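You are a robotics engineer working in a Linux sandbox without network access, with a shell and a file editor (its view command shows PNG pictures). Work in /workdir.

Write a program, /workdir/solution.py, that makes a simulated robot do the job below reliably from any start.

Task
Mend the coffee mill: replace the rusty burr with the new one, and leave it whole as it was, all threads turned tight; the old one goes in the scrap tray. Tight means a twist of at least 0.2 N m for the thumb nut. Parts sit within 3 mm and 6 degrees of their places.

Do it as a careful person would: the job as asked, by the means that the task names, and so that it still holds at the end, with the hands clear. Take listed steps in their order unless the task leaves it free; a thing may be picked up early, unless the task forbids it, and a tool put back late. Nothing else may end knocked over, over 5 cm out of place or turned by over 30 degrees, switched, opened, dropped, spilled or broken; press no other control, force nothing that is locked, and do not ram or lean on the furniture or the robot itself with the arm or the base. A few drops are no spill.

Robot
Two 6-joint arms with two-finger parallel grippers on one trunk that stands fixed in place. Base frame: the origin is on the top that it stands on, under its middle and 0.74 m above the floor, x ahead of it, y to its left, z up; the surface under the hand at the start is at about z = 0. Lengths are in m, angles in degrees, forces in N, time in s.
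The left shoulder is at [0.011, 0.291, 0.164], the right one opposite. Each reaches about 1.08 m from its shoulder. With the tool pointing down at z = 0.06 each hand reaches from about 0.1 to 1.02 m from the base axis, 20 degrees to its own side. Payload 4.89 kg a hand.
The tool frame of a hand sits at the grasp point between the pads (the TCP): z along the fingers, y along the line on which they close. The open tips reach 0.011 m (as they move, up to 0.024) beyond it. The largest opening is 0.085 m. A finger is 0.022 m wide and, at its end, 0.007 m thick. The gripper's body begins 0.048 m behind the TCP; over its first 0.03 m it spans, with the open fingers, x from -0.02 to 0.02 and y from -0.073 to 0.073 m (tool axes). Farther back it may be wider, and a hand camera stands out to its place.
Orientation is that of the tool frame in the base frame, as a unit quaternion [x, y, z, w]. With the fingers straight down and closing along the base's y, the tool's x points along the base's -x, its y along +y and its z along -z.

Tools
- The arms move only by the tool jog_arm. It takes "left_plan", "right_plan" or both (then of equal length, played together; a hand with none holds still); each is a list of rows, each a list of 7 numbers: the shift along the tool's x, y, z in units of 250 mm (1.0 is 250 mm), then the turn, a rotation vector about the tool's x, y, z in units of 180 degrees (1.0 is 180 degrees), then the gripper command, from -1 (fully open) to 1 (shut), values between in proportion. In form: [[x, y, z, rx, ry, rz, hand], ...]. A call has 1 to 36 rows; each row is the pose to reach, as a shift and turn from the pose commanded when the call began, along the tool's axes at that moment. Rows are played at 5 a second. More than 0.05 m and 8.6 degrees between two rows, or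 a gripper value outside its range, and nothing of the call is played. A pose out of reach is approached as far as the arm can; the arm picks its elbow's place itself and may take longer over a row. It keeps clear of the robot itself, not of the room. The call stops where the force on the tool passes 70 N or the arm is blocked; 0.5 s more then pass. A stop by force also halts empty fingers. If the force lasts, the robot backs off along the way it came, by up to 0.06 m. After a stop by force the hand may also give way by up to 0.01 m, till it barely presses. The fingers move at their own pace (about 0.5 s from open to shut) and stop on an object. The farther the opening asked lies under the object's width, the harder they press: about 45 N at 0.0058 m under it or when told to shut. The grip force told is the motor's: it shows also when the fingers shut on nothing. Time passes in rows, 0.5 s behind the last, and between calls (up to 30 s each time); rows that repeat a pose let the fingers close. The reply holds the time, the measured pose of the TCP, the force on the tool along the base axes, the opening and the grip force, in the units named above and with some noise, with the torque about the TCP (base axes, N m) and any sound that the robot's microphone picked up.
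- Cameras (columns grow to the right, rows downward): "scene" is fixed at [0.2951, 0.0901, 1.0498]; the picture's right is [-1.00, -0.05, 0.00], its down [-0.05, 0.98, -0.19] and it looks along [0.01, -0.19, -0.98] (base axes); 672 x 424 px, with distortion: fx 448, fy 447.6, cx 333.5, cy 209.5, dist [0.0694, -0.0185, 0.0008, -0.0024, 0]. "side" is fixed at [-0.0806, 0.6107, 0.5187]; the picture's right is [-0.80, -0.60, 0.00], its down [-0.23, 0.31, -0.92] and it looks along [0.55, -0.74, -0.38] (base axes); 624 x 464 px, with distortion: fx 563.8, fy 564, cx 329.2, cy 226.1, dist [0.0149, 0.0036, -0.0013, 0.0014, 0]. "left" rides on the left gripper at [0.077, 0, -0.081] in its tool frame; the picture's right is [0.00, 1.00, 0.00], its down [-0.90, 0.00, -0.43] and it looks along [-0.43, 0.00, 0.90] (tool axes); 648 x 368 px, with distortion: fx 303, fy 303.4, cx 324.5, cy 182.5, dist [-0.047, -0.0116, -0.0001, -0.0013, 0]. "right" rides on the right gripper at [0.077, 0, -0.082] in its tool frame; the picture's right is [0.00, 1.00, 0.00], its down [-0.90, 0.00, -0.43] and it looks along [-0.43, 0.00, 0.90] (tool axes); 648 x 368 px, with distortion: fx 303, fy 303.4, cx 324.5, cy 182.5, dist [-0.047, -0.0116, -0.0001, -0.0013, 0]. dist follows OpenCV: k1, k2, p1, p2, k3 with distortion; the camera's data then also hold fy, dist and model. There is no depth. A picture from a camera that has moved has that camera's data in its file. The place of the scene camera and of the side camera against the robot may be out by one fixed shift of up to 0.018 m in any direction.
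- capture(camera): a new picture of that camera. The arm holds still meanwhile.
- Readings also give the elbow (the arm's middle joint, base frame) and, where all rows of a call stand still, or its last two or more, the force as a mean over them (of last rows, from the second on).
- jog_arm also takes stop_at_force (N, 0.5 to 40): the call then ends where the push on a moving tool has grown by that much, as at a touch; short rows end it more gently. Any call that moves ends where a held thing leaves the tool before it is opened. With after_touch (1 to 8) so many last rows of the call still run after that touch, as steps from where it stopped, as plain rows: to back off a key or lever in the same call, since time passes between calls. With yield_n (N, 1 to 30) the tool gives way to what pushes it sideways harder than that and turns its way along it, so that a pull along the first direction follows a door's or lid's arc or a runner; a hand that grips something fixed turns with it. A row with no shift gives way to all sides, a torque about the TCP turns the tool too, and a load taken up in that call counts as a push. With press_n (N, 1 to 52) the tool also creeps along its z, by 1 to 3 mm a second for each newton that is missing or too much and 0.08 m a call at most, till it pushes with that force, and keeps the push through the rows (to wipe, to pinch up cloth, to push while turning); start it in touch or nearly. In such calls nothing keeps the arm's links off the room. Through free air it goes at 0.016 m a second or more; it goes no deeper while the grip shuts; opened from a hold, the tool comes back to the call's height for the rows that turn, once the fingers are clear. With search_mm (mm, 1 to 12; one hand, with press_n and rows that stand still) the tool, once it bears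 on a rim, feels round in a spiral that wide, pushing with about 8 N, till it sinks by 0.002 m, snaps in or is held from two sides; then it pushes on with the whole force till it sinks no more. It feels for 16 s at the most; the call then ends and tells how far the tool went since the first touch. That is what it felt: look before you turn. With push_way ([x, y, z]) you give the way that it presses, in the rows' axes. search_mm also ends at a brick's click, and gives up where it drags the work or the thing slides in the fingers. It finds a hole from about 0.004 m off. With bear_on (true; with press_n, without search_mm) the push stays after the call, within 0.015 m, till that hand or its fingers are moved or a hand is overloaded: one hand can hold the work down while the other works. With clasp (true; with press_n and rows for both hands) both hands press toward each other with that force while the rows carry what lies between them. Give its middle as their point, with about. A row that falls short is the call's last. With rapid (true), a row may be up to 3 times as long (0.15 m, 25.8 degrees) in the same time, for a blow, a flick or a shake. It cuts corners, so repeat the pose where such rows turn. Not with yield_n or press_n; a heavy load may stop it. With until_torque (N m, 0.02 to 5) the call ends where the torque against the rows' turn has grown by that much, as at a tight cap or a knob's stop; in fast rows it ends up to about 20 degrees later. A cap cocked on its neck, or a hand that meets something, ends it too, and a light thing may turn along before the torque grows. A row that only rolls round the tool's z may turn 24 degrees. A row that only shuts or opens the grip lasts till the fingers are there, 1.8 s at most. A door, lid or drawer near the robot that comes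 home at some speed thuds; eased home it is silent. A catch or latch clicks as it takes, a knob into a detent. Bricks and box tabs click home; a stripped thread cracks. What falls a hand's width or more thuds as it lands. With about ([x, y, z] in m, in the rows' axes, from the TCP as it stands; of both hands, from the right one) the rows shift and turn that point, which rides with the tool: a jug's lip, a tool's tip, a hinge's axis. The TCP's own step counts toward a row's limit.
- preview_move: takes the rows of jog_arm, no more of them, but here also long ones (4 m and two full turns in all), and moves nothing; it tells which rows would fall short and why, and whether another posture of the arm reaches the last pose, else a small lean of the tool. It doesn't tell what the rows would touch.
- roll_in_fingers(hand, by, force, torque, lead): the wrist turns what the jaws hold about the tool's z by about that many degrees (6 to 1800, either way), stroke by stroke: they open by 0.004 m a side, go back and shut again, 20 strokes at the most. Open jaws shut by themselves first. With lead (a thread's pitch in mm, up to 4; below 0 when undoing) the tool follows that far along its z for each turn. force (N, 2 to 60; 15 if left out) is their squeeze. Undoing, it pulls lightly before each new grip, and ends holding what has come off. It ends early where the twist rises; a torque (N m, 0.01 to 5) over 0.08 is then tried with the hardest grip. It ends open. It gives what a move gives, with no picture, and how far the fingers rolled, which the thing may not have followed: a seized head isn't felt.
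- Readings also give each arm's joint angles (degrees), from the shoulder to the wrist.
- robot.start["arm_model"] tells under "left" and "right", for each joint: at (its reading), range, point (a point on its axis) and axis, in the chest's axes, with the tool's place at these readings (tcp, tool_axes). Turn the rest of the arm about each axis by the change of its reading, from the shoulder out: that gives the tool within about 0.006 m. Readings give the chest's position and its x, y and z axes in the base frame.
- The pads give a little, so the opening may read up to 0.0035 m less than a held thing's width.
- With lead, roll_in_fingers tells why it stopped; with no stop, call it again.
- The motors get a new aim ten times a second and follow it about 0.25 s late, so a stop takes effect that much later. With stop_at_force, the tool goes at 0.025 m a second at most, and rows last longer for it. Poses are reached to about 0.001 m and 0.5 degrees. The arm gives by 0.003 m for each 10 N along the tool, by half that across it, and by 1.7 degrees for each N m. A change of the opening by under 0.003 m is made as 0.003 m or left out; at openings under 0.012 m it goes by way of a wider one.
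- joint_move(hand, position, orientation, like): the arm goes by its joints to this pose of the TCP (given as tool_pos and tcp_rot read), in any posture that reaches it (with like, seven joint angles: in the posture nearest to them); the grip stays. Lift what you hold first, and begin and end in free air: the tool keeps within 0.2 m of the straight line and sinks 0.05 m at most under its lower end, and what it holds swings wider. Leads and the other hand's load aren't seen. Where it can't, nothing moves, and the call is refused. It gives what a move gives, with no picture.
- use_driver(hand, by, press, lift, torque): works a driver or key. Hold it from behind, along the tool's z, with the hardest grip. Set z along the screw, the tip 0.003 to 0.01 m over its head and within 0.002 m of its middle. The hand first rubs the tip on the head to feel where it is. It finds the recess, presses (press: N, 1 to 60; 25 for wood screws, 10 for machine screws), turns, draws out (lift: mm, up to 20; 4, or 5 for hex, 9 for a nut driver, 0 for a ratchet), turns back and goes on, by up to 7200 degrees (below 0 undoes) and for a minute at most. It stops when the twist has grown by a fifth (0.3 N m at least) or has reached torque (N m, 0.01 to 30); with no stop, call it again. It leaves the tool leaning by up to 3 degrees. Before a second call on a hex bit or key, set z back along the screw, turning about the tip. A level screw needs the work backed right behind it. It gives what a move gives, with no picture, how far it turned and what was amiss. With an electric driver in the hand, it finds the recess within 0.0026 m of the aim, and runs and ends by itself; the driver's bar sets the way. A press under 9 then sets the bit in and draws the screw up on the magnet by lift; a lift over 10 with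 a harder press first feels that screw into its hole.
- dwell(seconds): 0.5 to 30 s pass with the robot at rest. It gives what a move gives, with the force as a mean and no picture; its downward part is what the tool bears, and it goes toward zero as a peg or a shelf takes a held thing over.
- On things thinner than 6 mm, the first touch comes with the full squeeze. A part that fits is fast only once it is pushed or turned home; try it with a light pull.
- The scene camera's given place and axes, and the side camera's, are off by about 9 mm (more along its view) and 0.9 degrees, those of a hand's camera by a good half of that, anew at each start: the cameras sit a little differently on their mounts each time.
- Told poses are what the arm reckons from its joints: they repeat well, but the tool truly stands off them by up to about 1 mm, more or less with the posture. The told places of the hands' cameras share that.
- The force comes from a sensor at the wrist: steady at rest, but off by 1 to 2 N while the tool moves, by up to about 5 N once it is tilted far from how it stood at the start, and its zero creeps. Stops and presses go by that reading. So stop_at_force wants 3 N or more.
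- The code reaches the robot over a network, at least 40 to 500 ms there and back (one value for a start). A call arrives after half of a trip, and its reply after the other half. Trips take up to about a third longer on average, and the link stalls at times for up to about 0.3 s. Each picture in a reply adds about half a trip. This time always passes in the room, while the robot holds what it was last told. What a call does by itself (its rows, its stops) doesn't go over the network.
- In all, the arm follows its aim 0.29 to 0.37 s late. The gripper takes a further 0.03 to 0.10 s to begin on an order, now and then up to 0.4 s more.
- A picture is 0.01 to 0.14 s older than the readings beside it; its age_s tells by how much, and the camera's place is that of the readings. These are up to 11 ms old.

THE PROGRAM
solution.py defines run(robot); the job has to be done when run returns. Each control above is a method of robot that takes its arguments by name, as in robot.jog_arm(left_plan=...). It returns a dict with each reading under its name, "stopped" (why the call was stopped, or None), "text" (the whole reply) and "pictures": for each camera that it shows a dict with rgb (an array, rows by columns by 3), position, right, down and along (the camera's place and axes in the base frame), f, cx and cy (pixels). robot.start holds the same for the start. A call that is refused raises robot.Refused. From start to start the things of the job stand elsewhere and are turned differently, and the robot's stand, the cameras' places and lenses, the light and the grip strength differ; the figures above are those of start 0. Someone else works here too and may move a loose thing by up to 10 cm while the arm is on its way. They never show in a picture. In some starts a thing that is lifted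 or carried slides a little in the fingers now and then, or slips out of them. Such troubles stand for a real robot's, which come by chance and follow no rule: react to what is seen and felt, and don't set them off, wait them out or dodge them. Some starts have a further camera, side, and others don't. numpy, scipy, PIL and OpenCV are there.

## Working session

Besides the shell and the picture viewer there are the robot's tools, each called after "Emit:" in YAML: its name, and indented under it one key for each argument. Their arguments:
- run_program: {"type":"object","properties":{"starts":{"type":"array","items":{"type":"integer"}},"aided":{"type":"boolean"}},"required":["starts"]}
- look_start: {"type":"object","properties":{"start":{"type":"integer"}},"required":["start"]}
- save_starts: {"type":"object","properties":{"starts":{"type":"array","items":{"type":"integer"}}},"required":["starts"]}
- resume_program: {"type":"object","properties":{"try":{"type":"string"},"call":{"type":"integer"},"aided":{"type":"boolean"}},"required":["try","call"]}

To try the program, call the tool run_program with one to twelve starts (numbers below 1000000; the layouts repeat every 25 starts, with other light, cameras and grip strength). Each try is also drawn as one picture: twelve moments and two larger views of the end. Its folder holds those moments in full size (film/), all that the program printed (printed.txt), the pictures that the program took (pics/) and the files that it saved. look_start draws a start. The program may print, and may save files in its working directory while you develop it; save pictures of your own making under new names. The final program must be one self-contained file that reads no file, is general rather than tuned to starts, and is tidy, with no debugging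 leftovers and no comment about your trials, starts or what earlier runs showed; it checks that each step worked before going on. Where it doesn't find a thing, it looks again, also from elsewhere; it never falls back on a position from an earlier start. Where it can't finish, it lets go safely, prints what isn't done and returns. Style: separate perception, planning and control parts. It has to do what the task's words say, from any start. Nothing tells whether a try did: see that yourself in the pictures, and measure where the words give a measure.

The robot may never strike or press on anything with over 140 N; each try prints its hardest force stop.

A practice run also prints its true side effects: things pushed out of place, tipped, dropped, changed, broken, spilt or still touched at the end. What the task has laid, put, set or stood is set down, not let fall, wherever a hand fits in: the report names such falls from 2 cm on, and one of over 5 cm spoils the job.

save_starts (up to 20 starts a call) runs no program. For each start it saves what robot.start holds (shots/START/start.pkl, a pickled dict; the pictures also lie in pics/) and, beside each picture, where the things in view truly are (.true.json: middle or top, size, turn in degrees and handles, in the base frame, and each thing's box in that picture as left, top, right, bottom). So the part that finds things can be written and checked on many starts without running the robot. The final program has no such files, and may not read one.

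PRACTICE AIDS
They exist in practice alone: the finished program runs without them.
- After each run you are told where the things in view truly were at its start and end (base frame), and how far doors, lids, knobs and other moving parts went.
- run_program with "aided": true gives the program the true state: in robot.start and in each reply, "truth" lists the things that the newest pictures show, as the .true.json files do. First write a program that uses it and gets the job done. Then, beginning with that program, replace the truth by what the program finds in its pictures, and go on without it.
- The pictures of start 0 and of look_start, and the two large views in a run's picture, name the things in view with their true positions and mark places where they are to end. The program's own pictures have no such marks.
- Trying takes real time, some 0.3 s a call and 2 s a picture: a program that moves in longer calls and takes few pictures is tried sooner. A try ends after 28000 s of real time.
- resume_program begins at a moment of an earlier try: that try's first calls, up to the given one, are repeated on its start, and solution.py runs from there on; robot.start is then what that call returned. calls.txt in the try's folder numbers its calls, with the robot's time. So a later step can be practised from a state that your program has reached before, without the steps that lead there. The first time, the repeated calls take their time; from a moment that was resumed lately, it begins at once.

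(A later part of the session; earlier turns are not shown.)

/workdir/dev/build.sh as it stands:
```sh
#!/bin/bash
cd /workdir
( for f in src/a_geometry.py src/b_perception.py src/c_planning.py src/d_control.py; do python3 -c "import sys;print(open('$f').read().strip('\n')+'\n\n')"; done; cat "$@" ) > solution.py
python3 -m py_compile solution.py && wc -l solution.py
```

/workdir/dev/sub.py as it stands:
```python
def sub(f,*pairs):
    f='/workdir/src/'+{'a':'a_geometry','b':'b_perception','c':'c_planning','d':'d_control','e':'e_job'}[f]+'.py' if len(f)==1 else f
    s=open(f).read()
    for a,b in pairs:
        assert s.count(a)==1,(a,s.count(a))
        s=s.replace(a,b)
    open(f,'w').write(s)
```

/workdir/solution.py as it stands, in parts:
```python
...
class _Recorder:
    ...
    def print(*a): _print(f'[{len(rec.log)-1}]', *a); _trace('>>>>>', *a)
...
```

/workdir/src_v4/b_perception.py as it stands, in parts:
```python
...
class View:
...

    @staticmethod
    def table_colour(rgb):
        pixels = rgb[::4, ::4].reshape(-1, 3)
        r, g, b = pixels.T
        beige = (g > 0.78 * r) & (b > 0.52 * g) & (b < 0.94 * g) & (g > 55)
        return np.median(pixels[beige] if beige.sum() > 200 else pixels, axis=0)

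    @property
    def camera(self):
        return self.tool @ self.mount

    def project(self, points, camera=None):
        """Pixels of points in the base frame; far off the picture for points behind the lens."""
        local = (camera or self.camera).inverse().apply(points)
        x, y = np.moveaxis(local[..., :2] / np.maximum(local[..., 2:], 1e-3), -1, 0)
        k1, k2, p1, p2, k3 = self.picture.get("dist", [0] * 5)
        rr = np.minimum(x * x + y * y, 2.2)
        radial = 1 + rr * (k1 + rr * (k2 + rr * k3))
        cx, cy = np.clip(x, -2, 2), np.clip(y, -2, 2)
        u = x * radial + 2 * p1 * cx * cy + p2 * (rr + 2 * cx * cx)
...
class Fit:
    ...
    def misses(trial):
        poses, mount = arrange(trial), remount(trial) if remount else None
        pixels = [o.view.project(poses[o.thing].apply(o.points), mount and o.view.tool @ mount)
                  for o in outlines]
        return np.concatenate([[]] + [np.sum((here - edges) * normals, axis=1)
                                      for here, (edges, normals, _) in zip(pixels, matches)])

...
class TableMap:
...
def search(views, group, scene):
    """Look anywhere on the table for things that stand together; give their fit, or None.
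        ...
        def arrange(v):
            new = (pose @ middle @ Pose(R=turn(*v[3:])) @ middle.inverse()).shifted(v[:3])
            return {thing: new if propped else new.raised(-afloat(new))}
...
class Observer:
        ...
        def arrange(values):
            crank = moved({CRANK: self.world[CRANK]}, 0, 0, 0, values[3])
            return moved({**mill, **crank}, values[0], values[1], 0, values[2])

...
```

Emit:
run_program:
  starts: [400,401,402,404,405,406,407,409,411,414,416,419]

```text
start 400: the program ran to its end; ended at 531 s after 206 calls; force stops 0; side effects: none; picture: runs/028_start400/film.png
truly, at the start (base frame, m): coffee mill box middle [0.381, -0.092, 0.096], turned -53.0 degrees; new burr middle [0.244, -0.097, 0.014], turned -157.0 degrees; mill hopper middle [0.381, -0.092, 0.116], turned -53.0 degrees; hopper cover middle [0.381, -0.092, 0.152], turned -53.0 degrees; mill crank middle [0.406, -0.125, 0.186], turned -53.0 degrees; thumb nut middle [0.381, -0.092, 0.193], turned -53.0 degrees; scrap tray top [0.31, 0.18, 0.004], turned -90.0 degrees; leaflet middle [0.611, -0.25, 0.133], turned -97.0 degrees; scrap tray middle [0.31, 0.18, 0.011], turned -90.0 degrees
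truly, at the end (base frame, m): coffee mill box middle [0.382, -0.09, 0.096], turned -54.0 degrees; new burr middle [0.382, -0.09, 0.104], turned -137.0 degrees; mill hopper middle [0.382, -0.089, 0.116], turned -57.0 degrees; hopper cover middle [0.383, -0.09, 0.152], turned -54.0 degrees; mill crank middle [0.407, -0.123, 0.186], turned -53.0 degrees; thumb nut middle [0.382, -0.09, 0.193], turned -72.0 degrees; rusty burr middle [0.31, 0.181, 0.018], turned 105.0 degrees; scrap tray top [0.31, 0.18, 0.004], turned -90.0 degrees; scrap tray middle [0.31, 0.18, 0.011], turned -90.0 degrees
[204] The mill is mended.

start 401: the program ran to its end; ended at 536 s after 239 calls; force stops 0; side effects: none; picture: runs/028_start401/film.png
truly, at the start (base frame, m): coffee mill box middle [0.386, -0.182, 0.096], turned -52.0 degrees; new burr middle [0.336, -0.321, 0.014], turned 129.0 degrees; mill hopper middle [0.386, -0.182, 0.116], turned -52.0 degrees; hopper cover middle [0.386, -0.182, 0.152], turned -52.0 degrees; mill crank middle [0.412, -0.215, 0.186], turned -52.0 degrees; thumb nut middle [0.386, -0.182, 0.193], turned -52.0 degrees; scrap tray top [0.36, 0.13, 0.004], turned -90.0 degrees; scrap tray middle [0.36, 0.13, 0.011], turned -90.0 degrees; leaflet middle [0.686, -0.253, 0.133], turned -84.0 degrees
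truly, at the end (base frame, m): coffee mill box middle [0.386, -0.182, 0.096], turned -52.0 degrees; new burr middle [0.386, -0.182, 0.104], turned 136.0 degrees; mill hopper middle [0.386, -0.183, 0.116], turned -55.0 degrees; hopper cover middle [0.386, -0.181, 0.151], turned -51.0 degrees; mill crank middle [0.412, -0.214, 0.186], turned -52.0 degrees; thumb nut middle [0.386, -0.182, 0.193], turned -16.0 degrees; rusty burr middle [0.359, 0.13, 0.018], turned 134.0 degrees; scrap tray top [0.36, 0.13, 0.004], turned -90.0 degrees; scrap tray middle [0.36, 0.13, 0.011], turned -90.0 degrees
[153] Trying again: the crank did not show where it was expected.
[167] Trying again: the crank slipped from the fingers.
[237] The mill is mended.

start 402: the program ran to its end; ended at 461 s after 220 calls; force stops 0; side effects: none; picture: runs/028_start402/film.png
truly, at the start (base frame, m): coffee mill box middle [0.316, -0.086, 0.096], turned -110.0 degrees; new burr middle [0.214, -0.231, 0.014], turned 68.0 degrees; mill hopper middle [0.316, -0.086, 0.116], turned -110.0 degrees; hopper cover middle [0.316, -0.086, 0.152], turned -110.0 degrees; mill crank middle [0.301, -0.125, 0.186], turned -110.0 degrees; thumb nut middle [0.316, -0.086, 0.193], turned -110.0 degrees; scrap tray top [0.21, 0.23, 0.004], turned -90.0 degrees; leaflet middle [0.538, -0.214, 0.133], turned -83.0 degrees
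truly, at the end (base frame, m): coffee mill box middle [0.314, -0.087, 0.096], turned -110.0 degrees; new burr middle [0.314, -0.086, 0.104], turned 78.0 degrees; mill hopper middle [0.313, -0.087, 0.116], turned -111.0 degrees; hopper cover middle [0.314, -0.087, 0.151], turned -109.0 degrees; mill crank middle [0.301, -0.125, 0.186], turned -110.0 degrees; thumb nut middle [0.314, -0.087, 0.193], turned -152.0 degrees; rusty burr middle [0.211, 0.229, 0.018], turned -164.0 degrees; scrap tray top [0.21, 0.23, 0.004], turned -90.0 degrees; scrap tray middle [0.21, 0.23, 0.011], turned -90.0 degrees
[218] The mill is mended.

start 404: the program ran to its end; ended at 463 s after 209 calls; force stops 0; side effects: none; picture: runs/028_start404/film.png
truly, at the start (base frame, m): coffee mill box middle [0.189, -0.14, 0.096], turned -94.0 degrees; new burr middle [0.332, -0.251, 0.014], turned -90.0 degrees; mill hopper middle [0.189, -0.14, 0.116], turned -94.0 degrees; hopper cover middle [0.189, -0.14, 0.152], turned -94.0 degrees; mill crank middle [0.186, -0.182, 0.186], turned -94.0 degrees; thumb nut middle [0.189, -0.14, 0.193], turned -94.0 degrees; scrap tray top [0.26, 0.18, 0.004], turned -90.0 degrees; leaflet middle [0.549, -0.251, 0.133], turned -92.0 degrees
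truly, at the end (base frame, m): coffee mill box middle [0.188, -0.141, 0.096], turned -94.0 degrees; new burr middle [0.187, -0.141, 0.104], turned -110.0 degrees; mill hopper middle [0.186, -0.141, 0.116], turned -91.0 degrees; hopper cover middle [0.187, -0.141, 0.151], turned -94.0 degrees; mill crank middle [0.183, -0.182, 0.186], turned -97.0 degrees; thumb nut middle [0.188, -0.141, 0.193], turned -17.0 degrees; rusty burr middle [0.26, 0.18, 0.018], turned -150.0 degrees; scrap tray top [0.26, 0.18, 0.004], turned -90.0 degrees; scrap tray middle [0.26, 0.18, 0.011], turned -90.0 degrees
[207] The mill is mended.

start 405: the program ran to its end; ended at 485 s after 209 calls; force stops 0; side effects: none; picture: runs/028_start405/film.png
truly, at the start (base frame, m): coffee mill box middle [0.377, -0.014, 0.096], turned -94.0 degrees; new burr middle [0.272, -0.3, 0.014], turned 130.0 degrees; mill hopper middle [0.377, -0.014, 0.116], turned -94.0 degrees; hopper cover middle [0.377, -0.014, 0.152], turned -94.0 degrees; mill crank middle [0.374, -0.056, 0.186], turned -94.0 degrees; thumb nut middle [0.377, -0.014, 0.193], turned -94.0 degrees; scrap tray top [0.31, 0.18, 0.004], turned -90.0 degrees; leaflet middle [0.661, -0.068, 0.133], turned -86.0 degrees; scrap tray middle [0.31, 0.18, 0.011], turned -90.0 degrees
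truly, at the end (base frame, m): coffee mill box middle [0.377, -0.013, 0.096], turned -95.0 degrees; new burr middle [0.377, -0.013, 0.104], turned 124.0 degrees; mill hopper middle [0.377, -0.012, 0.116], turned -94.0 degrees; hopper cover middle [0.378, -0.012, 0.152], turned -95.0 degrees; mill crank middle [0.375, -0.054, 0.186], turned -93.0 degrees; thumb nut middle [0.377, -0.013, 0.193], turned 163.0 degrees; rusty burr middle [0.31, 0.181, 0.018], turned -150.0 degrees; scrap tray top [0.31, 0.18, 0.004], turned -90.0 degrees; scrap tray middle [0.31, 0.18, 0.011], turned -90.0 degrees
[207] The mill is mended.

start 406: the program ran to its end; ended at 500 s after 218 calls; force stops 0; side effects: none; picture: runs/028_start406/film.png
truly, at the start (base frame, m): coffee mill box middle [0.29, -0.137, 0.096], turned -119.0 degrees; new burr middle [0.192, -0.359, 0.014], turned 125.0 degrees; mill hopper middle [0.29, -0.137, 0.116], turned -119.0 degrees; hopper cover middle [0.29, -0.137, 0.152], turned -119.0 degrees; mill crank middle [0.27, -0.174, 0.186], turned -119.0 degrees; thumb nut middle [0.29, -0.137, 0.193], turned -119.0 degrees; scrap tray top [0.26, 0.18, 0.004], turned -90.0 degrees; leaflet middle [0.526, -0.069, 0.133], turned -81.0 degrees
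truly, at the end (base frame, m): coffee mill box middle [0.291, -0.138, 0.096], turned -119.0 degrees; new burr middle [0.291, -0.138, 0.104], turned 125.0 degrees; mill hopper middle [0.292, -0.138, 0.116], turned -118.0 degrees; hopper cover middle [0.291, -0.138, 0.152], turned -120.0 degrees; mill crank middle [0.272, -0.174, 0.186], turned -118.0 degrees; thumb nut middle [0.291, -0.138, 0.193], turned 116.0 degrees; rusty burr middle [0.262, 0.179, 0.018], turned -165.0 degrees; scrap tray top [0.26, 0.18, 0.004], turned -90.0 degrees; scrap tray middle [0.26, 0.18, 0.011], turned -90.0 degrees
[216] The mill is mended.

start 407: the program ran to its end; ended at 526 s after 246 calls; force stops 0; side effects: none; picture: runs/028_start407/film.png
truly, at the start (base frame, m): coffee mill box middle [0.363, -0.077, 0.096], turned -92.0 degrees; new burr middle [0.233, -0.155, 0.014], turned 2.0 degrees; mill hopper middle [0.363, -0.077, 0.116], turned -92.0 degrees; hopper cover middle [0.363, -0.077, 0.152], turned -92.0 degrees; mill crank middle [0.362, -0.119, 0.186], turned -92.0 degrees; thumb nut middle [0.363, -0.077, 0.193], turned -92.0 degrees; scrap tray top [0.31, 0.28, 0.004], turned -90.0 degrees; leaflet middle [0.588, -0.08, 0.133], turned -94.0 degrees; scrap tray middle [0.31, 0.28, 0.011], turned -90.0 degrees
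truly, at the end (base frame, m): coffee mill box middle [0.363, -0.076, 0.096], turned -92.0 degrees; new burr middle [0.364, -0.076, 0.104], turned 0.0 degrees; mill hopper middle [0.363, -0.076, 0.116], turned -91.0 degrees; hopper cover middle [0.363, -0.076, 0.151], turned -88.0 degrees; mill crank middle [0.364, -0.118, 0.186], turned -90.0 degrees; thumb nut middle [0.363, -0.076, 0.193], turned 139.0 degrees; rusty burr middle [0.309, 0.281, 0.018], turned -150.0 degrees; scrap tray top [0.31, 0.28, 0.004], turned -90.0 degrees; scrap tray middle [0.31, 0.28, 0.011], turned -90.0 degrees
[82] Trying again: the hopper slipped from the fingers.
[96] Trying again: the hopper slipped from the fingers.
[169] Trying again: the cover has moved.
[244] The mill is mended.

start 409: the program ran to its end; ended at 551 s after 212 calls; force stops 0; side effects: none; picture: runs/028_start409/film.png
truly, at the start (base frame, m): coffee mill box middle [0.388, -0.038, 0.096], turned -98.0 degrees; new burr middle [0.273, -0.163, 0.014], turned 156.0 degrees; mill hopper middle [0.388, -0.038, 0.116], turned -98.0 degrees; hopper cover middle [0.388, -0.038, 0.152], turned -98.0 degrees; mill crank middle [0.383, -0.08, 0.186], turned -98.0 degrees; thumb nut middle [0.388, -0.038, 0.193], turned -98.0 degrees; scrap tray top [0.31, 0.23, 0.004], turned -90.0 degrees; leaflet middle [0.632, -0.115, 0.133], turned -99.0 degrees
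truly, at the end (base frame, m): coffee mill box middle [0.39, -0.038, 0.096], turned -98.0 degrees; new burr middle [0.391, -0.038, 0.104], turned 161.0 degrees; mill hopper middle [0.391, -0.037, 0.116], turned -97.0 degrees; hopper cover middle [0.391, -0.038, 0.151], turned -98.0 degrees; mill crank middle [0.385, -0.079, 0.186], turned -98.0 degrees; thumb nut middle [0.39, -0.038, 0.193], turned 97.0 degrees; rusty burr middle [0.31, 0.231, 0.018], turned -149.0 degrees; scrap tray top [0.31, 0.23, 0.004], turned -90.0 degrees; scrap tray middle [0.31, 0.23, 0.011], turned -90.0 degrees
[210] The mill is mended.

start 411: the program ran to its end; ended at 471 s after 210 calls; force stops 0; side effects: none; picture: runs/028_start411/film.png
truly, at the start (base frame, m): coffee mill box middle [0.2, -0.182, 0.096], turned -77.0 degrees; new burr middle [0.217, -0.347, 0.014], turned -151.0 degrees; mill hopper middle [0.2, -0.182, 0.116], turned -77.0 degrees; hopper cover middle [0.2, -0.182, 0.152], turned -77.0 degrees; mill crank middle [0.21, -0.222, 0.186], turned -77.0 degrees; thumb nut middle [0.2, -0.182, 0.193], turned -77.0 degrees; scrap tray top [0.26, 0.23, 0.004], turned -90.0 degrees; leaflet middle [0.48, -0.18, 0.133], turned -81.0 degrees
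truly, at the end (base frame, m): coffee mill box middle [0.202, -0.181, 0.096], turned -77.0 degrees; new burr middle [0.202, -0.181, 0.104], turned -167.0 degrees; mill hopper middle [0.203, -0.181, 0.116], turned -78.0 degrees; hopper cover middle [0.203, -0.182, 0.152], turned -77.0 degrees; mill crank middle [0.21, -0.222, 0.186], turned -79.0 degrees; thumb nut middle [0.202, -0.181, 0.193], turned -100.0 degrees; rusty burr middle [0.262, 0.23, 0.018], turned -45.0 degrees; scrap tray top [0.26, 0.23, 0.004], turned -90.0 degrees; scrap tray middle [0.26, 0.23, 0.011], turned -90.0 degrees
[208] The mill is mended.

start 414: the program ran to its end; ended at 448 s after 215 calls; force stops 0; side effects: none; picture: runs/028_start414/film.png
truly, at the start (base frame, m): coffee mill box middle [0.264, -0.112, 0.096], turned -100.0 degrees; new burr middle [0.246, -0.295, 0.014], turned -154.0 degrees; mill hopper middle [0.264, -0.112, 0.116], turned -100.0 degrees; hopper cover middle [0.264, -0.112, 0.152], turned -100.0 degrees; mill crank middle [0.257, -0.153, 0.186], turned -100.0 degrees; thumb nut middle [0.264, -0.112, 0.193], turned -100.0 degrees; scrap tray top [0.31, 0.13, 0.004], turned -90.0 degrees; leaflet middle [0.561, -0.102, 0.133], turned -78.0 degrees
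truly, at the end (base frame, m): coffee mill box middle [0.266, -0.113, 0.096], turned -101.0 degrees; new burr middle [0.266, -0.113, 0.104], turned -144.0 degrees; mill hopper middle [0.266, -0.114, 0.116], turned -102.0 degrees; hopper cover middle [0.266, -0.113, 0.152], turned -100.0 degrees; mill crank middle [0.259, -0.153, 0.186], turned -100.0 degrees; thumb nut middle [0.266, -0.113, 0.193], turned 132.0 degrees; rusty burr middle [0.311, 0.129, 0.018], turned -120.0 degrees; scrap tray top [0.31, 0.13, 0.004], turned -90.0 degrees; scrap tray middle [0.31, 0.13, 0.011], turned -90.0 degrees
[107] Trying again: the new burr has moved.
[213] The mill is mended.

start 416: the program ran to its end; ended at 549 s after 226 calls; force stops 0; side effects: none; picture: runs/028_start416/film.png
truly, at the start (base frame, m): coffee mill box middle [0.348, -0.181, 0.096], turned -125.0 degrees; new burr middle [0.29, -0.31, 0.014], turned 83.0 degrees; mill hopper middle [0.348, -0.181, 0.116], turned -125.0 degrees; hopper cover middle [0.348, -0.181, 0.152], turned -125.0 degrees; mill crank middle [0.324, -0.215, 0.186], turned -125.0 degrees; thumb nut middle [0.348, -0.181, 0.193], turned -125.0 degrees; scrap tray top [0.31, 0.13, 0.004], turned -90.0 degrees; leaflet middle [0.594, -0.194, 0.133], turned -94.0 degrees
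truly, at the end (base frame, m): coffee mill box middle [0.348, -0.181, 0.096], turned -126.0 degrees; new burr middle [0.347, -0.181, 0.104], turned 82.0 degrees; mill hopper middle [0.346, -0.181, 0.116], turned -126.0 degrees; hopper cover middle [0.348, -0.181, 0.151], turned -126.0 degrees; mill crank middle [0.325, -0.215, 0.186], turned -124.0 degrees; thumb nut middle [0.348, -0.181, 0.193], turned -20.0 degrees; rusty burr middle [0.311, 0.13, 0.018], turned -165.0 degrees; scrap tray top [0.31, 0.13, 0.004], turned -90.0 degrees; scrap tray middle [0.31, 0.13, 0.011], turned -90.0 degrees
[107] Trying again: the new burr did not show where it was expected.
[224] The mill is mended.

start 419: the program ran to its end; ended at 565 s after 230 calls; force stops 0; side effects: none; picture: runs/028_start419/film.png
truly, at the start (base frame, m): coffee mill box middle [0.301, -0.127, 0.096], turned -61.0 degrees; new burr middle [0.138, -0.1, 0.014], turned 127.0 degrees; mill hopper middle [0.301, -0.127, 0.116], turned -61.0 degrees; hopper cover middle [0.301, -0.127, 0.152], turned -61.0 degrees; mill crank middle [0.322, -0.164, 0.186], turned -61.0 degrees; thumb nut middle [0.301, -0.127, 0.193], turned -61.0 degrees; scrap tray top [0.26, 0.23, 0.004], turned -90.0 degrees; leaflet middle [0.537, -0.006, 0.133], turned -84.0 degrees
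truly, at the end (base frame, m): coffee mill box middle [0.301, -0.127, 0.096], turned -61.0 degrees; new burr middle [0.302, -0.127, 0.104], turned 125.0 degrees; mill hopper middle [0.3, -0.127, 0.116], turned -62.0 degrees; hopper cover middle [0.301, -0.127, 0.151], turned -61.0 degrees; mill crank middle [0.322, -0.162, 0.186], turned -60.0 degrees; thumb nut middle [0.301, -0.127, 0.193], turned -25.0 degrees; rusty burr middle [0.261, 0.23, 0.018], turned -90.0 degrees; scrap tray top [0.26, 0.23, 0.004], turned -90.0 degrees; scrap tray middle [0.26, 0.23, 0.011], turned -90.0 degrees
[67] Trying again: the cover slipped from the fingers.
[228] The mill is mended.
```

```bash
cd /workdir; cat /tmp/a.txt | cut -c1-420; for d in runs/028_*; do echo -n "${d: -3}: "; grep "tighten_nut" $d/trace.txt | awk '{for(i=1;i<=NF;i++) if($i=="Tz") t=$(i+1)} /stand_still/{z=t} END{printf "%.2f  ", t-z}'; done; echo; dev/build.sh src/e_job.py dev/rec.py dev/drop.py
```

```text
10 1001 OK calls 158 pics 49 rows 1413 6s least (-0.0013, 'undo_nut/set_aside/park/leave/let_go') ['move mill box [ 0.23 -0.09]', '~the thumb nut has moved.', 'move mill box [ 0.17 -0.04]', 'The mill is mended.']
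50 of 50
400: 0.38  401: 0.39  402: 0.41  404: 0.41  405: 0.40  406: 0.37  407: 0.38  409: 0.40  411: 0.37  414: 0.36  416: 0.38  419: 0.49  
2241 solution.py
```

Emit:
run_program:
  starts: [3,8,12,20,21,22]
  aided: true

```text
start 3: the program ran to its end; ended at 774 s after 335 calls; force stops 0; side effects: lapmill burr was dropped, not set down; lapmill burr old was dropped, not set down; lapmill hopper was dropped, not set down; picture: runs/029_start3/film.png
truly, at the start (base frame, m): coffee mill box middle [0.173, -0.205, 0.096], turned -83.0 degrees; new burr middle [0.17, -0.333, 0.014], turned -76.0 degrees; mill hopper middle [0.173, -0.205, 0.116], turned -83.0 degrees; hopper cover middle [0.173, -0.205, 0.152], turned -83.0 degrees; mill crank middle [0.178, -0.247, 0.186], turned -83.0 degrees; thumb nut middle [0.173, -0.205, 0.193], turned -83.0 degrees; scrap tray top [0.16, 0.13, 0.004], turned -90.0 degrees; leaflet middle [0.429, -0.11, 0.133], turned -73.0 degrees
truly, at the end (base frame, m): coffee mill box middle [0.173, -0.205, 0.096], turned -84.0 degrees; new burr middle [0.173, -0.205, 0.104], turned -157.0 degrees; mill hopper middle [0.174, -0.206, 0.116], turned -172.0 degrees; hopper cover middle [0.173, -0.205, 0.151], turned -84.0 degrees; mill crank middle [0.179, -0.246, 0.186], turned -83.0 degrees; thumb nut middle [0.173, -0.205, 0.193], turned 11.0 degrees; rusty burr middle [0.162, 0.13, 0.018], turned -125.0 degrees; scrap tray top [0.16, 0.13, 0.004], turned -90.0 degrees; scrap tray middle [0.16, 0.13, 0.011], turned -90.0 degrees
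[87] HARNESS drop hopper [0.309 0.219 0.329]
[88] Trying again: the hopper slipped from the fingers.
[156] HARNESS drop rusty burr [ 0.174 -0.019  0.24 ]
[157] Trying again: the rusty burr slipped from the fingers.
[190] HARNESS drop new burr [ 0.126 -0.126  0.41 ]
[191] Trying again: the new burr slipped from the fingers.
[333] The mill is mended.

start 8: the program ran to its end; ended at 714 s after 326 calls; force stops 0; side effects: lapmill cover was dropped, not set down; lapmill hopper was dropped, not set down; lapmill burr old was dropped, not set down; picture: runs/029_start8/film.png
truly, at the start (base frame, m): coffee mill box middle [0.239, -0.248, 0.096], turned -93.0 degrees; new burr middle [0.198, -0.4, 0.014], turned -76.0 degrees; mill hopper middle [0.239, -0.248, 0.116], turned -93.0 degrees; hopper cover middle [0.239, -0.248, 0.152], turned -93.0 degrees; mill crank middle [0.237, -0.289, 0.186], turned -93.0 degrees; thumb nut middle [0.239, -0.248, 0.193], turned -93.0 degrees; scrap tray top [0.26, 0.13, 0.004], turned -90.0 degrees; leaflet middle [0.52, -0.146, 0.133], turned -73.0 degrees
truly, at the end (base frame, m): coffee mill box middle [0.241, -0.247, 0.096], turned -94.0 degrees; new burr middle [0.241, -0.247, 0.104], turned 115.0 degrees; mill hopper middle [0.241, -0.247, 0.116], turned -147.0 degrees; hopper cover middle [0.241, -0.248, 0.151], turned -94.0 degrees; mill crank middle [0.24, -0.289, 0.186], turned -92.0 degrees; thumb nut middle [0.241, -0.247, 0.193], turned -60.0 degrees; rusty burr middle [0.261, 0.131, 0.018], turned 93.0 degrees; scrap tray top [0.26, 0.13, 0.004], turned -90.0 degrees; scrap tray middle [0.26, 0.13, 0.011], turned -90.0 degrees
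[85] HARNESS drop hopper [ 0.182 -0.123  0.227]
[86] Trying again: the hopper slipped from the fingers.
[145] HARNESS drop rusty burr [0.264 0.055 0.239]
[146] Trying again: the rusty burr slipped from the fingers.
[239] HARNESS drop cover [ 0.198 -0.     0.217]
[240] Trying again: the cover slipped from the fingers.
[324] The mill is mended.

start 12: the program ran to its end; ended at 959 s after 358 calls; force stops 0; side effects: lapmill hopper was dropped, not set down; lapmill cover was dropped, not set down; lapmill crank was dropped, not set down; picture: runs/029_start12/film.png
truly, at the start (base frame, m): coffee mill box middle [0.436, -0.132, 0.096], turned -42.0 degrees; new burr middle [0.254, -0.343, 0.014], turned -52.0 degrees; mill hopper middle [0.436, -0.132, 0.116], turned -42.0 degrees; hopper cover middle [0.436, -0.132, 0.152], turned -42.0 degrees; mill crank middle [0.467, -0.16, 0.186], turned -42.0 degrees; thumb nut middle [0.436, -0.132, 0.193], turned -42.0 degrees; scrap tray top [0.36, 0.18, 0.004], turned -90.0 degrees; leaflet middle [0.685, -0.226, 0.133], turned -81.0 degrees; scrap tray middle [0.36, 0.18, 0.011], turned -90.0 degrees
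truly, at the end (base frame, m): coffee mill box middle [0.436, -0.131, 0.096], turned -42.0 degrees; new burr middle [0.436, -0.131, 0.104], turned 20.0 degrees; mill hopper middle [0.435, -0.131, 0.116], turned -33.0 degrees; hopper cover middle [0.436, -0.131, 0.151], turned -88.0 degrees; mill crank middle [0.467, -0.158, 0.186], turned -41.0 degrees; thumb nut middle [0.436, -0.131, 0.193], turned -11.0 degrees; rusty burr middle [0.359, 0.179, 0.018], turned 135.0 degrees; scrap tray top [0.36, 0.18, 0.004], turned -90.0 degrees; scrap tray middle [0.36, 0.18, 0.011], turned -90.0 degrees
[56] HARNESS drop crank [ 0.44  -0.101  0.24 ]
[57] Trying again: the crank slipped from the fingers.
[116] HARNESS drop cover [ 0.2   -0.15   0.256]
[117] Trying again: the cover slipped from the fingers.
[136] HARNESS drop hopper [ 0.433 -0.061  0.278]
[137] Trying again: the hopper slipped from the fingers.
[206] Trying again: the new burr slipped from the fingers.
[223] Trying again: the new burr slipped from the fingers.
[233] Trying again: the new burr did not show where it was expected.
[356] The mill is mended.

start 20: the program ran to its end; ended at 680 s after 302 calls; force stops 0; side effects: lapmill burr old was dropped, not set down; picture: runs/029_start20/film.png
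truly, at the start (base frame, m): coffee mill box middle [0.269, -0.154, 0.096], turned -69.0 degrees; new burr middle [0.048, -0.24, 0.014], turned -161.0 degrees; mill hopper middle [0.269, -0.154, 0.116], turned -69.0 degrees; hopper cover middle [0.269, -0.154, 0.152], turned -69.0 degrees; mill crank middle [0.283, -0.193, 0.186], turned -69.0 degrees; thumb nut middle [0.269, -0.154, 0.193], turned -69.0 degrees; scrap tray top [0.26, 0.18, 0.004], turned -90.0 degrees; leaflet middle [0.511, -0.101, 0.133], turned -88.0 degrees
truly, at the end (base frame, m): coffee mill box middle [0.27, -0.153, 0.096], turned -71.0 degrees; new burr middle [0.271, -0.153, 0.104], turned -127.0 degrees; mill hopper middle [0.271, -0.154, 0.116], turned -71.0 degrees; hopper cover middle [0.271, -0.153, 0.151], turned -71.0 degrees; mill crank middle [0.285, -0.192, 0.186], turned -70.0 degrees; thumb nut middle [0.27, -0.153, 0.193], turned 79.0 degrees; rusty burr middle [0.266, 0.172, 0.018], turned 98.0 degrees; scrap tray top [0.26, 0.18, 0.004], turned -90.0 degrees; scrap tray middle [0.26, 0.18, 0.011], turned -90.0 degrees
[57] HARNESS drop crank [ 0.277 -0.081  0.24 ]
[58] Trying again: the crank slipped from the fingers.
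[115] HARNESS drop rusty burr [0.276 0.169 0.166]
[116] Trying again: the rusty burr slipped from the fingers.
[213] HARNESS drop thumb nut [ 0.199 -0.001  0.124]
[214] Trying again: the thumb nut slipped from the fingers.
[300] The mill is mended.

start 21: the program ran to its end; ended at 795 s after 364 calls; force stops 0; side effects: lapmill burr was dropped, not set down; lapmill nut was dropped, not set down; lapmill cover was dropped, not set down; picture: runs/029_start21/film.png
truly, at the start (base frame, m): coffee mill box middle [0.347, -0.085, 0.096], turned -83.0 degrees; new burr middle [0.22, -0.196, 0.014], turned 112.0 degrees; mill hopper middle [0.347, -0.085, 0.116], turned -83.0 degrees; hopper cover middle [0.347, -0.085, 0.152], turned -83.0 degrees; mill crank middle [0.352, -0.126, 0.186], turned -83.0 degrees; thumb nut middle [0.347, -0.085, 0.193], turned -83.0 degrees; scrap tray top [0.31, 0.23, 0.004], turned -90.0 degrees; leaflet middle [0.636, -0.003, 0.133], turned -79.0 degrees
truly, at the end (base frame, m): coffee mill box middle [0.348, -0.085, 0.096], turned -84.0 degrees; new burr middle [0.349, -0.085, 0.104], turned 46.0 degrees; mill hopper middle [0.348, -0.086, 0.116], turned -102.0 degrees; hopper cover middle [0.348, -0.085, 0.151], turned -167.0 degrees; mill crank middle [0.352, -0.126, 0.186], turned -85.0 degrees; thumb nut middle [0.348, -0.085, 0.193], turned -51.0 degrees; rusty burr middle [0.311, 0.23, 0.018], turned -150.0 degrees; scrap tray top [0.31, 0.23, 0.004], turned -90.0 degrees; scrap tray middle [0.31, 0.23, 0.011], turned -90.0 degrees
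[72] HARNESS drop cover [ 0.337 -0.056  0.259]
[73] Trying again: the cover slipped from the fingers.
[145] HARNESS drop new burr [ 0.22  -0.204  0.196]
[146] Trying again: the new burr slipped from the fingers.
[193] Trying again: the hopper slipped from the fingers.
[266] HARNESS drop thumb nut [0.425 0.037 0.24 ]
[267] Trying again: the thumb nut slipped from the fingers.
[362] The mill is mended.

start 22: the program ran to its end; ended at 861 s after 364 calls; force stops 0; side effects: lapmill burr was dropped, not set down; lapmill burr old was dropped, not set down; lapmill hopper was dropped, not set down; picture: runs/029_start22/film.png
truly, at the start (base frame, m): coffee mill box middle [0.209, -0.077, 0.096], turned -148.0 degrees; new burr middle [0.266, -0.206, 0.014], turned 57.0 degrees; mill hopper middle [0.209, -0.077, 0.116], turned -148.0 degrees; hopper cover middle [0.209, -0.077, 0.152], turned -148.0 degrees; mill crank middle [0.173, -0.099, 0.186], turned -148.0 degrees; thumb nut middle [0.209, -0.077, 0.193], turned -148.0 degrees; scrap tray top [0.21, 0.23, 0.004], turned -90.0 degrees; leaflet middle [0.549, -0.195, 0.133], turned -90.0 degrees
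truly, at the end (base frame, m): coffee mill box middle [0.208, -0.076, 0.096], turned -148.0 degrees; new burr middle [0.208, -0.076, 0.104], turned 62.0 degrees; mill hopper middle [0.209, -0.075, 0.116], turned -123.0 degrees; hopper cover middle [0.208, -0.076, 0.151], turned -148.0 degrees; mill crank middle [0.173, -0.098, 0.186], turned -148.0 degrees; thumb nut middle [0.208, -0.076, 0.193], turned -94.0 degrees; rusty burr middle [0.212, 0.231, 0.018], turned -106.0 degrees; scrap tray top [0.21, 0.23, 0.004], turned -90.0 degrees; scrap tray middle [0.21, 0.23, 0.011], turned -90.0 degrees
[84] HARNESS drop hopper [0.252 0.054 0.227]
[85] Trying again: the hopper slipped from the fingers.
[106] Trying again: the rusty burr slipped from the fingers.
[126] HARNESS drop rusty burr [ 0.208 -0.059  0.239]
[127] Trying again: the rusty burr slipped from the fingers.
[185] HARNESS drop new burr [ 0.243 -0.142  0.24 ]
[186] Trying again: the new burr slipped from the fingers.
[253] Trying again: the crank slipped from the fingers.
[292] Trying again: the crank slipped from the fingers.
[362] The mill is mended.
```

```bash
cd /workdir && dev/build.sh src/e_job.py && cp solution.py final_v4.py && awk 'length>100' solution.py | wc -l; grep -n -i "open(\|pickle\|truth\|HARNESS\|debug\|trial\|start [0-9]\|print(" solution.py; grep -n "#" solution.py | grep -v "# ====\|# ----" | cut -c1-150; python3 - <<'E'
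import ast,re,collections
s=open('/workdir/solution.py').read(); t=ast.parse(s)
names=[n.name for n in ast.walk(t) if isinstance(n,(ast.FunctionDef,ast.ClassDef))]+[n.id for n in ast.walk(t) if isinstance(n,ast.Name) and n.id.isupper()]
print([n for n in set(names) if len(re.findall(r'\b'+n+r'\b',s))<2])
print([n.name for n in ast.walk(t) if isinstance(n,ast.FunctionDef) and any(getattr(d,'id','')=='property' for d in n.decorator_list) and '.'+n.name not in s])
E
```

```text
2131 solution.py
0
492:    def misses(trial):
493:        poses, mount = arrange(trial), remount(trial) if remount else None
1517:                print(f"Trying again: {setback}.")
2127:        print("The mill is mended.")
2129:        print(f"Stopped: {trouble}. Not done: {'; '.join(step[0] for step in steps)}.")
16:# Geometry and models
178:    marks: tuple = ()       # circles (material, radius, height) that show on its level faces
179:    symmetry: float = 0.01  # the least turn that leaves it looking the same
180:    seat: float = 0.0       # the height of its foot in the whole mill
286:# Perception
289:# The mix of red, green and blue that is higher on a material than beside it; zeros for
290:# a material whose look depends on what it mirrors.
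466:    hits: dict      # per outline, how surely each of its points lies on an edge of the picture
565:# What each thing looks like from above: (shade, whether it is wanted there, level points).
589:# What a part looks like however it lies: a patch of one of some shades round a point of it,
590:# with a radius that the patch fills and one that it does not reach.
699:    SURE, FAIR, LIKELY, FAINT, DIM = 0.7, 0.58, 0.45, 0.36, 0.3     # shares of an outline
858:# Planning
981:    rest: Pose = field(default_factory=Pose)    # how the part lies when it is set down
982:    play: float = 0.0                           # by what share the width may turn out otherwise
1019:# The proper grips, with which a part comes off the shaft and goes on to it.
1027:# Kinds of grip for a part that has fallen over or stands where no proper grip reaches it.
1039:# The size of a part, or of the crank's knob, that is small enough to be gripped from any side.
1041:# The tilts from which a part that is let go tips on to its foot, and on to its side.
1355:# Control
1365:    ROLL_STEP, ROLL_SHIFT = 23.6, 0.001     # the most that a rolling row turns and shifts
1483:# The job
1489:# The tool's yaw, lean, height and set-back for the views that calibrate the camera.
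1817:    TIGHT = 0.36        # N m on the thumb nut, well over the 0.2 that is asked
1818:    SWING = 166.0       # how far the wrist rolls each way
1819:    CRANK_DRAG = 5.0    # about how far the nut takes the crank along as it comes down on it
1823:        self.crank_yaw = 0.0    # which way the crank pointed at first, against the box
['__post_init__', '__matmul__']
['force']
```

```bash
cd /workdir && sed -n '1,/^class Observer/p' src/b_perception.py | grep -n '^def \|^class \|"""\|^[A-Z_]* = ' | cut -c1-130
```

```text
7:CONTRAST = {"brass": (0.2, 1.0, -1.2), "red": (1.0, -1.6, 0.0), "wood": (0.0, -1.0, 0.0),
12:def camera_pose(picture):
17:def sample(image, pixels):
18:    """The image's values at pixels, an array of any shape that ends in (column, row)."""
24:class View:
25:    """A hand camera's picture, with its colours scaled so that the table reads (1, 1, 1)."""
47:        """Pixels of points in the base frame; far off the picture for points behind the lens."""
66:        """Which points are in the picture and hidden neither by the fingers nor by the scene."""
76:        """For each kind of colour, how well each pixel matches it, from 0 to 1."""
94:        """A mask of the pixels that show neither the fingers nor a thing of the scene."""
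106:        """How strongly the picture changes across each edge point, at several places for each."""
117:class Outline:
118:    """The edge points of one thing that a view should show, given the scene around it."""
151:        """The points' pixels and the outward normals there."""
157:        """The picture's edges within reach pixels: their pixels, normals and sureness (0 to 1)."""
170:        """For each shift of the pose, how many points lie on an edge of the picture."""
179:class Fit:
185:        """The share of the points in view that lie on an edge."""
190:        """The share of the whole outline that two views show; a lone straight edge counts 0."""
199:def fit_edges(views, arrange, spread, scene=None, reach=5.0, remount=None):
200:    """Adjust some values until the outlines of the things lie on the edges of the pictures.
204:    """
239:def moved(poses, x, y, z=0.0, yaw=0.0):
240:    """The poses after one shift and one turn about the first of them."""
246:def rank_guesses(views, guesses, scene, reach):
247:    """Shift each guess (poses of things) by up to reach to where it fits best; the best first."""
261:def settle(views, poses, scene, reach=0.008, yaws=(0.0,), heights=(0.0,)):
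262:    """Fit things that stand together, from a guess that is good to within reach.
265:    """
273:def band(inner, outer, z):
277:def strip(x, ys, z):
282:PATTERNS = {
307:PATCHES = {NUT: (["brass"], (0, 0, 0.010), 0.009, 0.021),
315:class TableMap:
316:    """Views laid over a grid on the table, to look for a thing by its pattern of colours."""
325:        """At height z over each cell: the sum of a shade over the views, and their number."""
338:        """The best places for a pattern, each as its score and a pose."""
355:def search(views, group, scene):
356:    """Look anywhere on the table for things that stand together; give their fit, or None.
359:    """
380:def fit_fallen(views, thing, scene, place):
381:    """Fit a part that lies any way up near a place on a level surface, maybe propped on a rim."""
412:class Observer:
```

```bash
cd /workdir && sed -n 199,237p src/b_perception.py && python3 - <<'E'
exec(open('dev/sub.py').read())
sub('d',('''    @property
    def force(self):
        return np.array(self.reading[f"{self.side}_wrist_force"], float)

''',''))
sub('b',("def misses(trial):","def misses(guess):"),("arrange(trial), remount(trial)","arrange(guess), remount(guess)"))
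E
dev/build.sh src/e_job.py; grep -c "trial" solution.py; python3 - <<'E'
import ast,re
s=open('/workdir/solution.py').read(); t=ast.parse(s)
print([f.name for c in t.body if isinstance(c,ast.ClassDef) for f in c.body if isinstance(f,ast.FunctionDef) and not f.name.startswith('__') and not re.search(r'\.'+f.name+r'\b',s)])
st={n.attr for n in ast.walk(t) if isinstance(n,ast.Attribute) and isinstance(n.ctx,ast.Store)}; ld={n.attr for n in ast.walk(t) if isinstance(n,ast.Attribute) and isinstance(n.ctx,ast.Load)}; print(st-ld)
E
OMP_NUM_THREADS=1 python3 dev/fake.py "[0,13]" "[0]" 0.03 0.004 | cut -c1-200; rm -rf src_v4; cp -r src src_v4; cp solution.py final_v4.py; md5sum solution.py
```

```text
def fit_edges(views, arrange, spread, scene=None, reach=5.0, remount=None):
    """Adjust some values until the outlines of the things lie on the edges of the pictures.

    arrange(values) gives the things' poses and remount(values), if given, the camera's place
    on the tool. The values begin at 0, and spread says how far from that each may well be.
    """
    spread = np.array(spread, float)
    values = np.zeros(len(spread))

    def misses(trial):
        poses, mount = arrange(trial), remount(trial) if remount else None
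        pixels = [o.view.project(poses[o.thing].apply(o.points), mount and o.view.tool @ mount)
                  for o in outlines]
        return np.concatenate([[]] + [np.sum((here - edges) * normals, axis=1)
                                      for here, (edges, normals, _) in zip(pixels, matches)])

    for stage, radius in enumerate(np.geomspace(reach, 1.5, 6)):
        poses = arrange(values)
        if stage % 3 == 0:
            outlines = [Outline(view, thing, {**(scene or {}), **poses})
                        for view in views for thing in poses]
            outlines = [o for o in outlines if len(o.points)]
        matches = [o.match(poses[o.thing], radius) for o in outlines]
        sure = np.concatenate([[]] + [m[2] for m in matches])
        miss = misses(values)
        slopes = np.stack([(misses(values + 0.01 * step) - miss) / 0.01
                           for step in np.diag(spread)], axis=1)
        change = np.zeros(len(spread))
        for _ in range(3):
            weights = 0.3 * sure / (1 + ((miss + slopes @ change) / (0.4 * radius)) ** 2)
            change = np.linalg.solve(slopes.T * weights @ slopes + np.eye(len(spread)),
                                     -slopes.T @ (weights * miss) - values / spread)
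        values = values + change * spread
        for view in views if remount else ():
            view.mount = remount(values)
    hits = sure * (np.abs(misses(values)) < 1.3)
    parts = np.split(hits, np.cumsum([len(o.points) for o in outlines]))
    return Fit(values, arrange(values), dict(zip(outlines, parts)))

2127 solution.py
0
[]
set()
0 0 OK calls 160 pics 53 rows 1406 5s least (0.01, 'do_up_nut/start_nut/fetch/free_and_take/take/pick/reach_round') ['move mill box [0.38 0.01]', 'drop new burr [0.38 0.01 0.09] t0', 'move mill box [ 
13 1300 OK calls 235 pics 80 rows 2157 17s least (0.0127, 'scrap_old_burr/leave/let_go') ['move crank [0.38 0.12]', 'move new burr [ 0.25 -0.34]', 'drop hopper [ 0.15 -0.06  0.09] t0', 'drop crank [0.
2 of 2
09a361c4d3968b155cf00983e3401c19  solution.py
```

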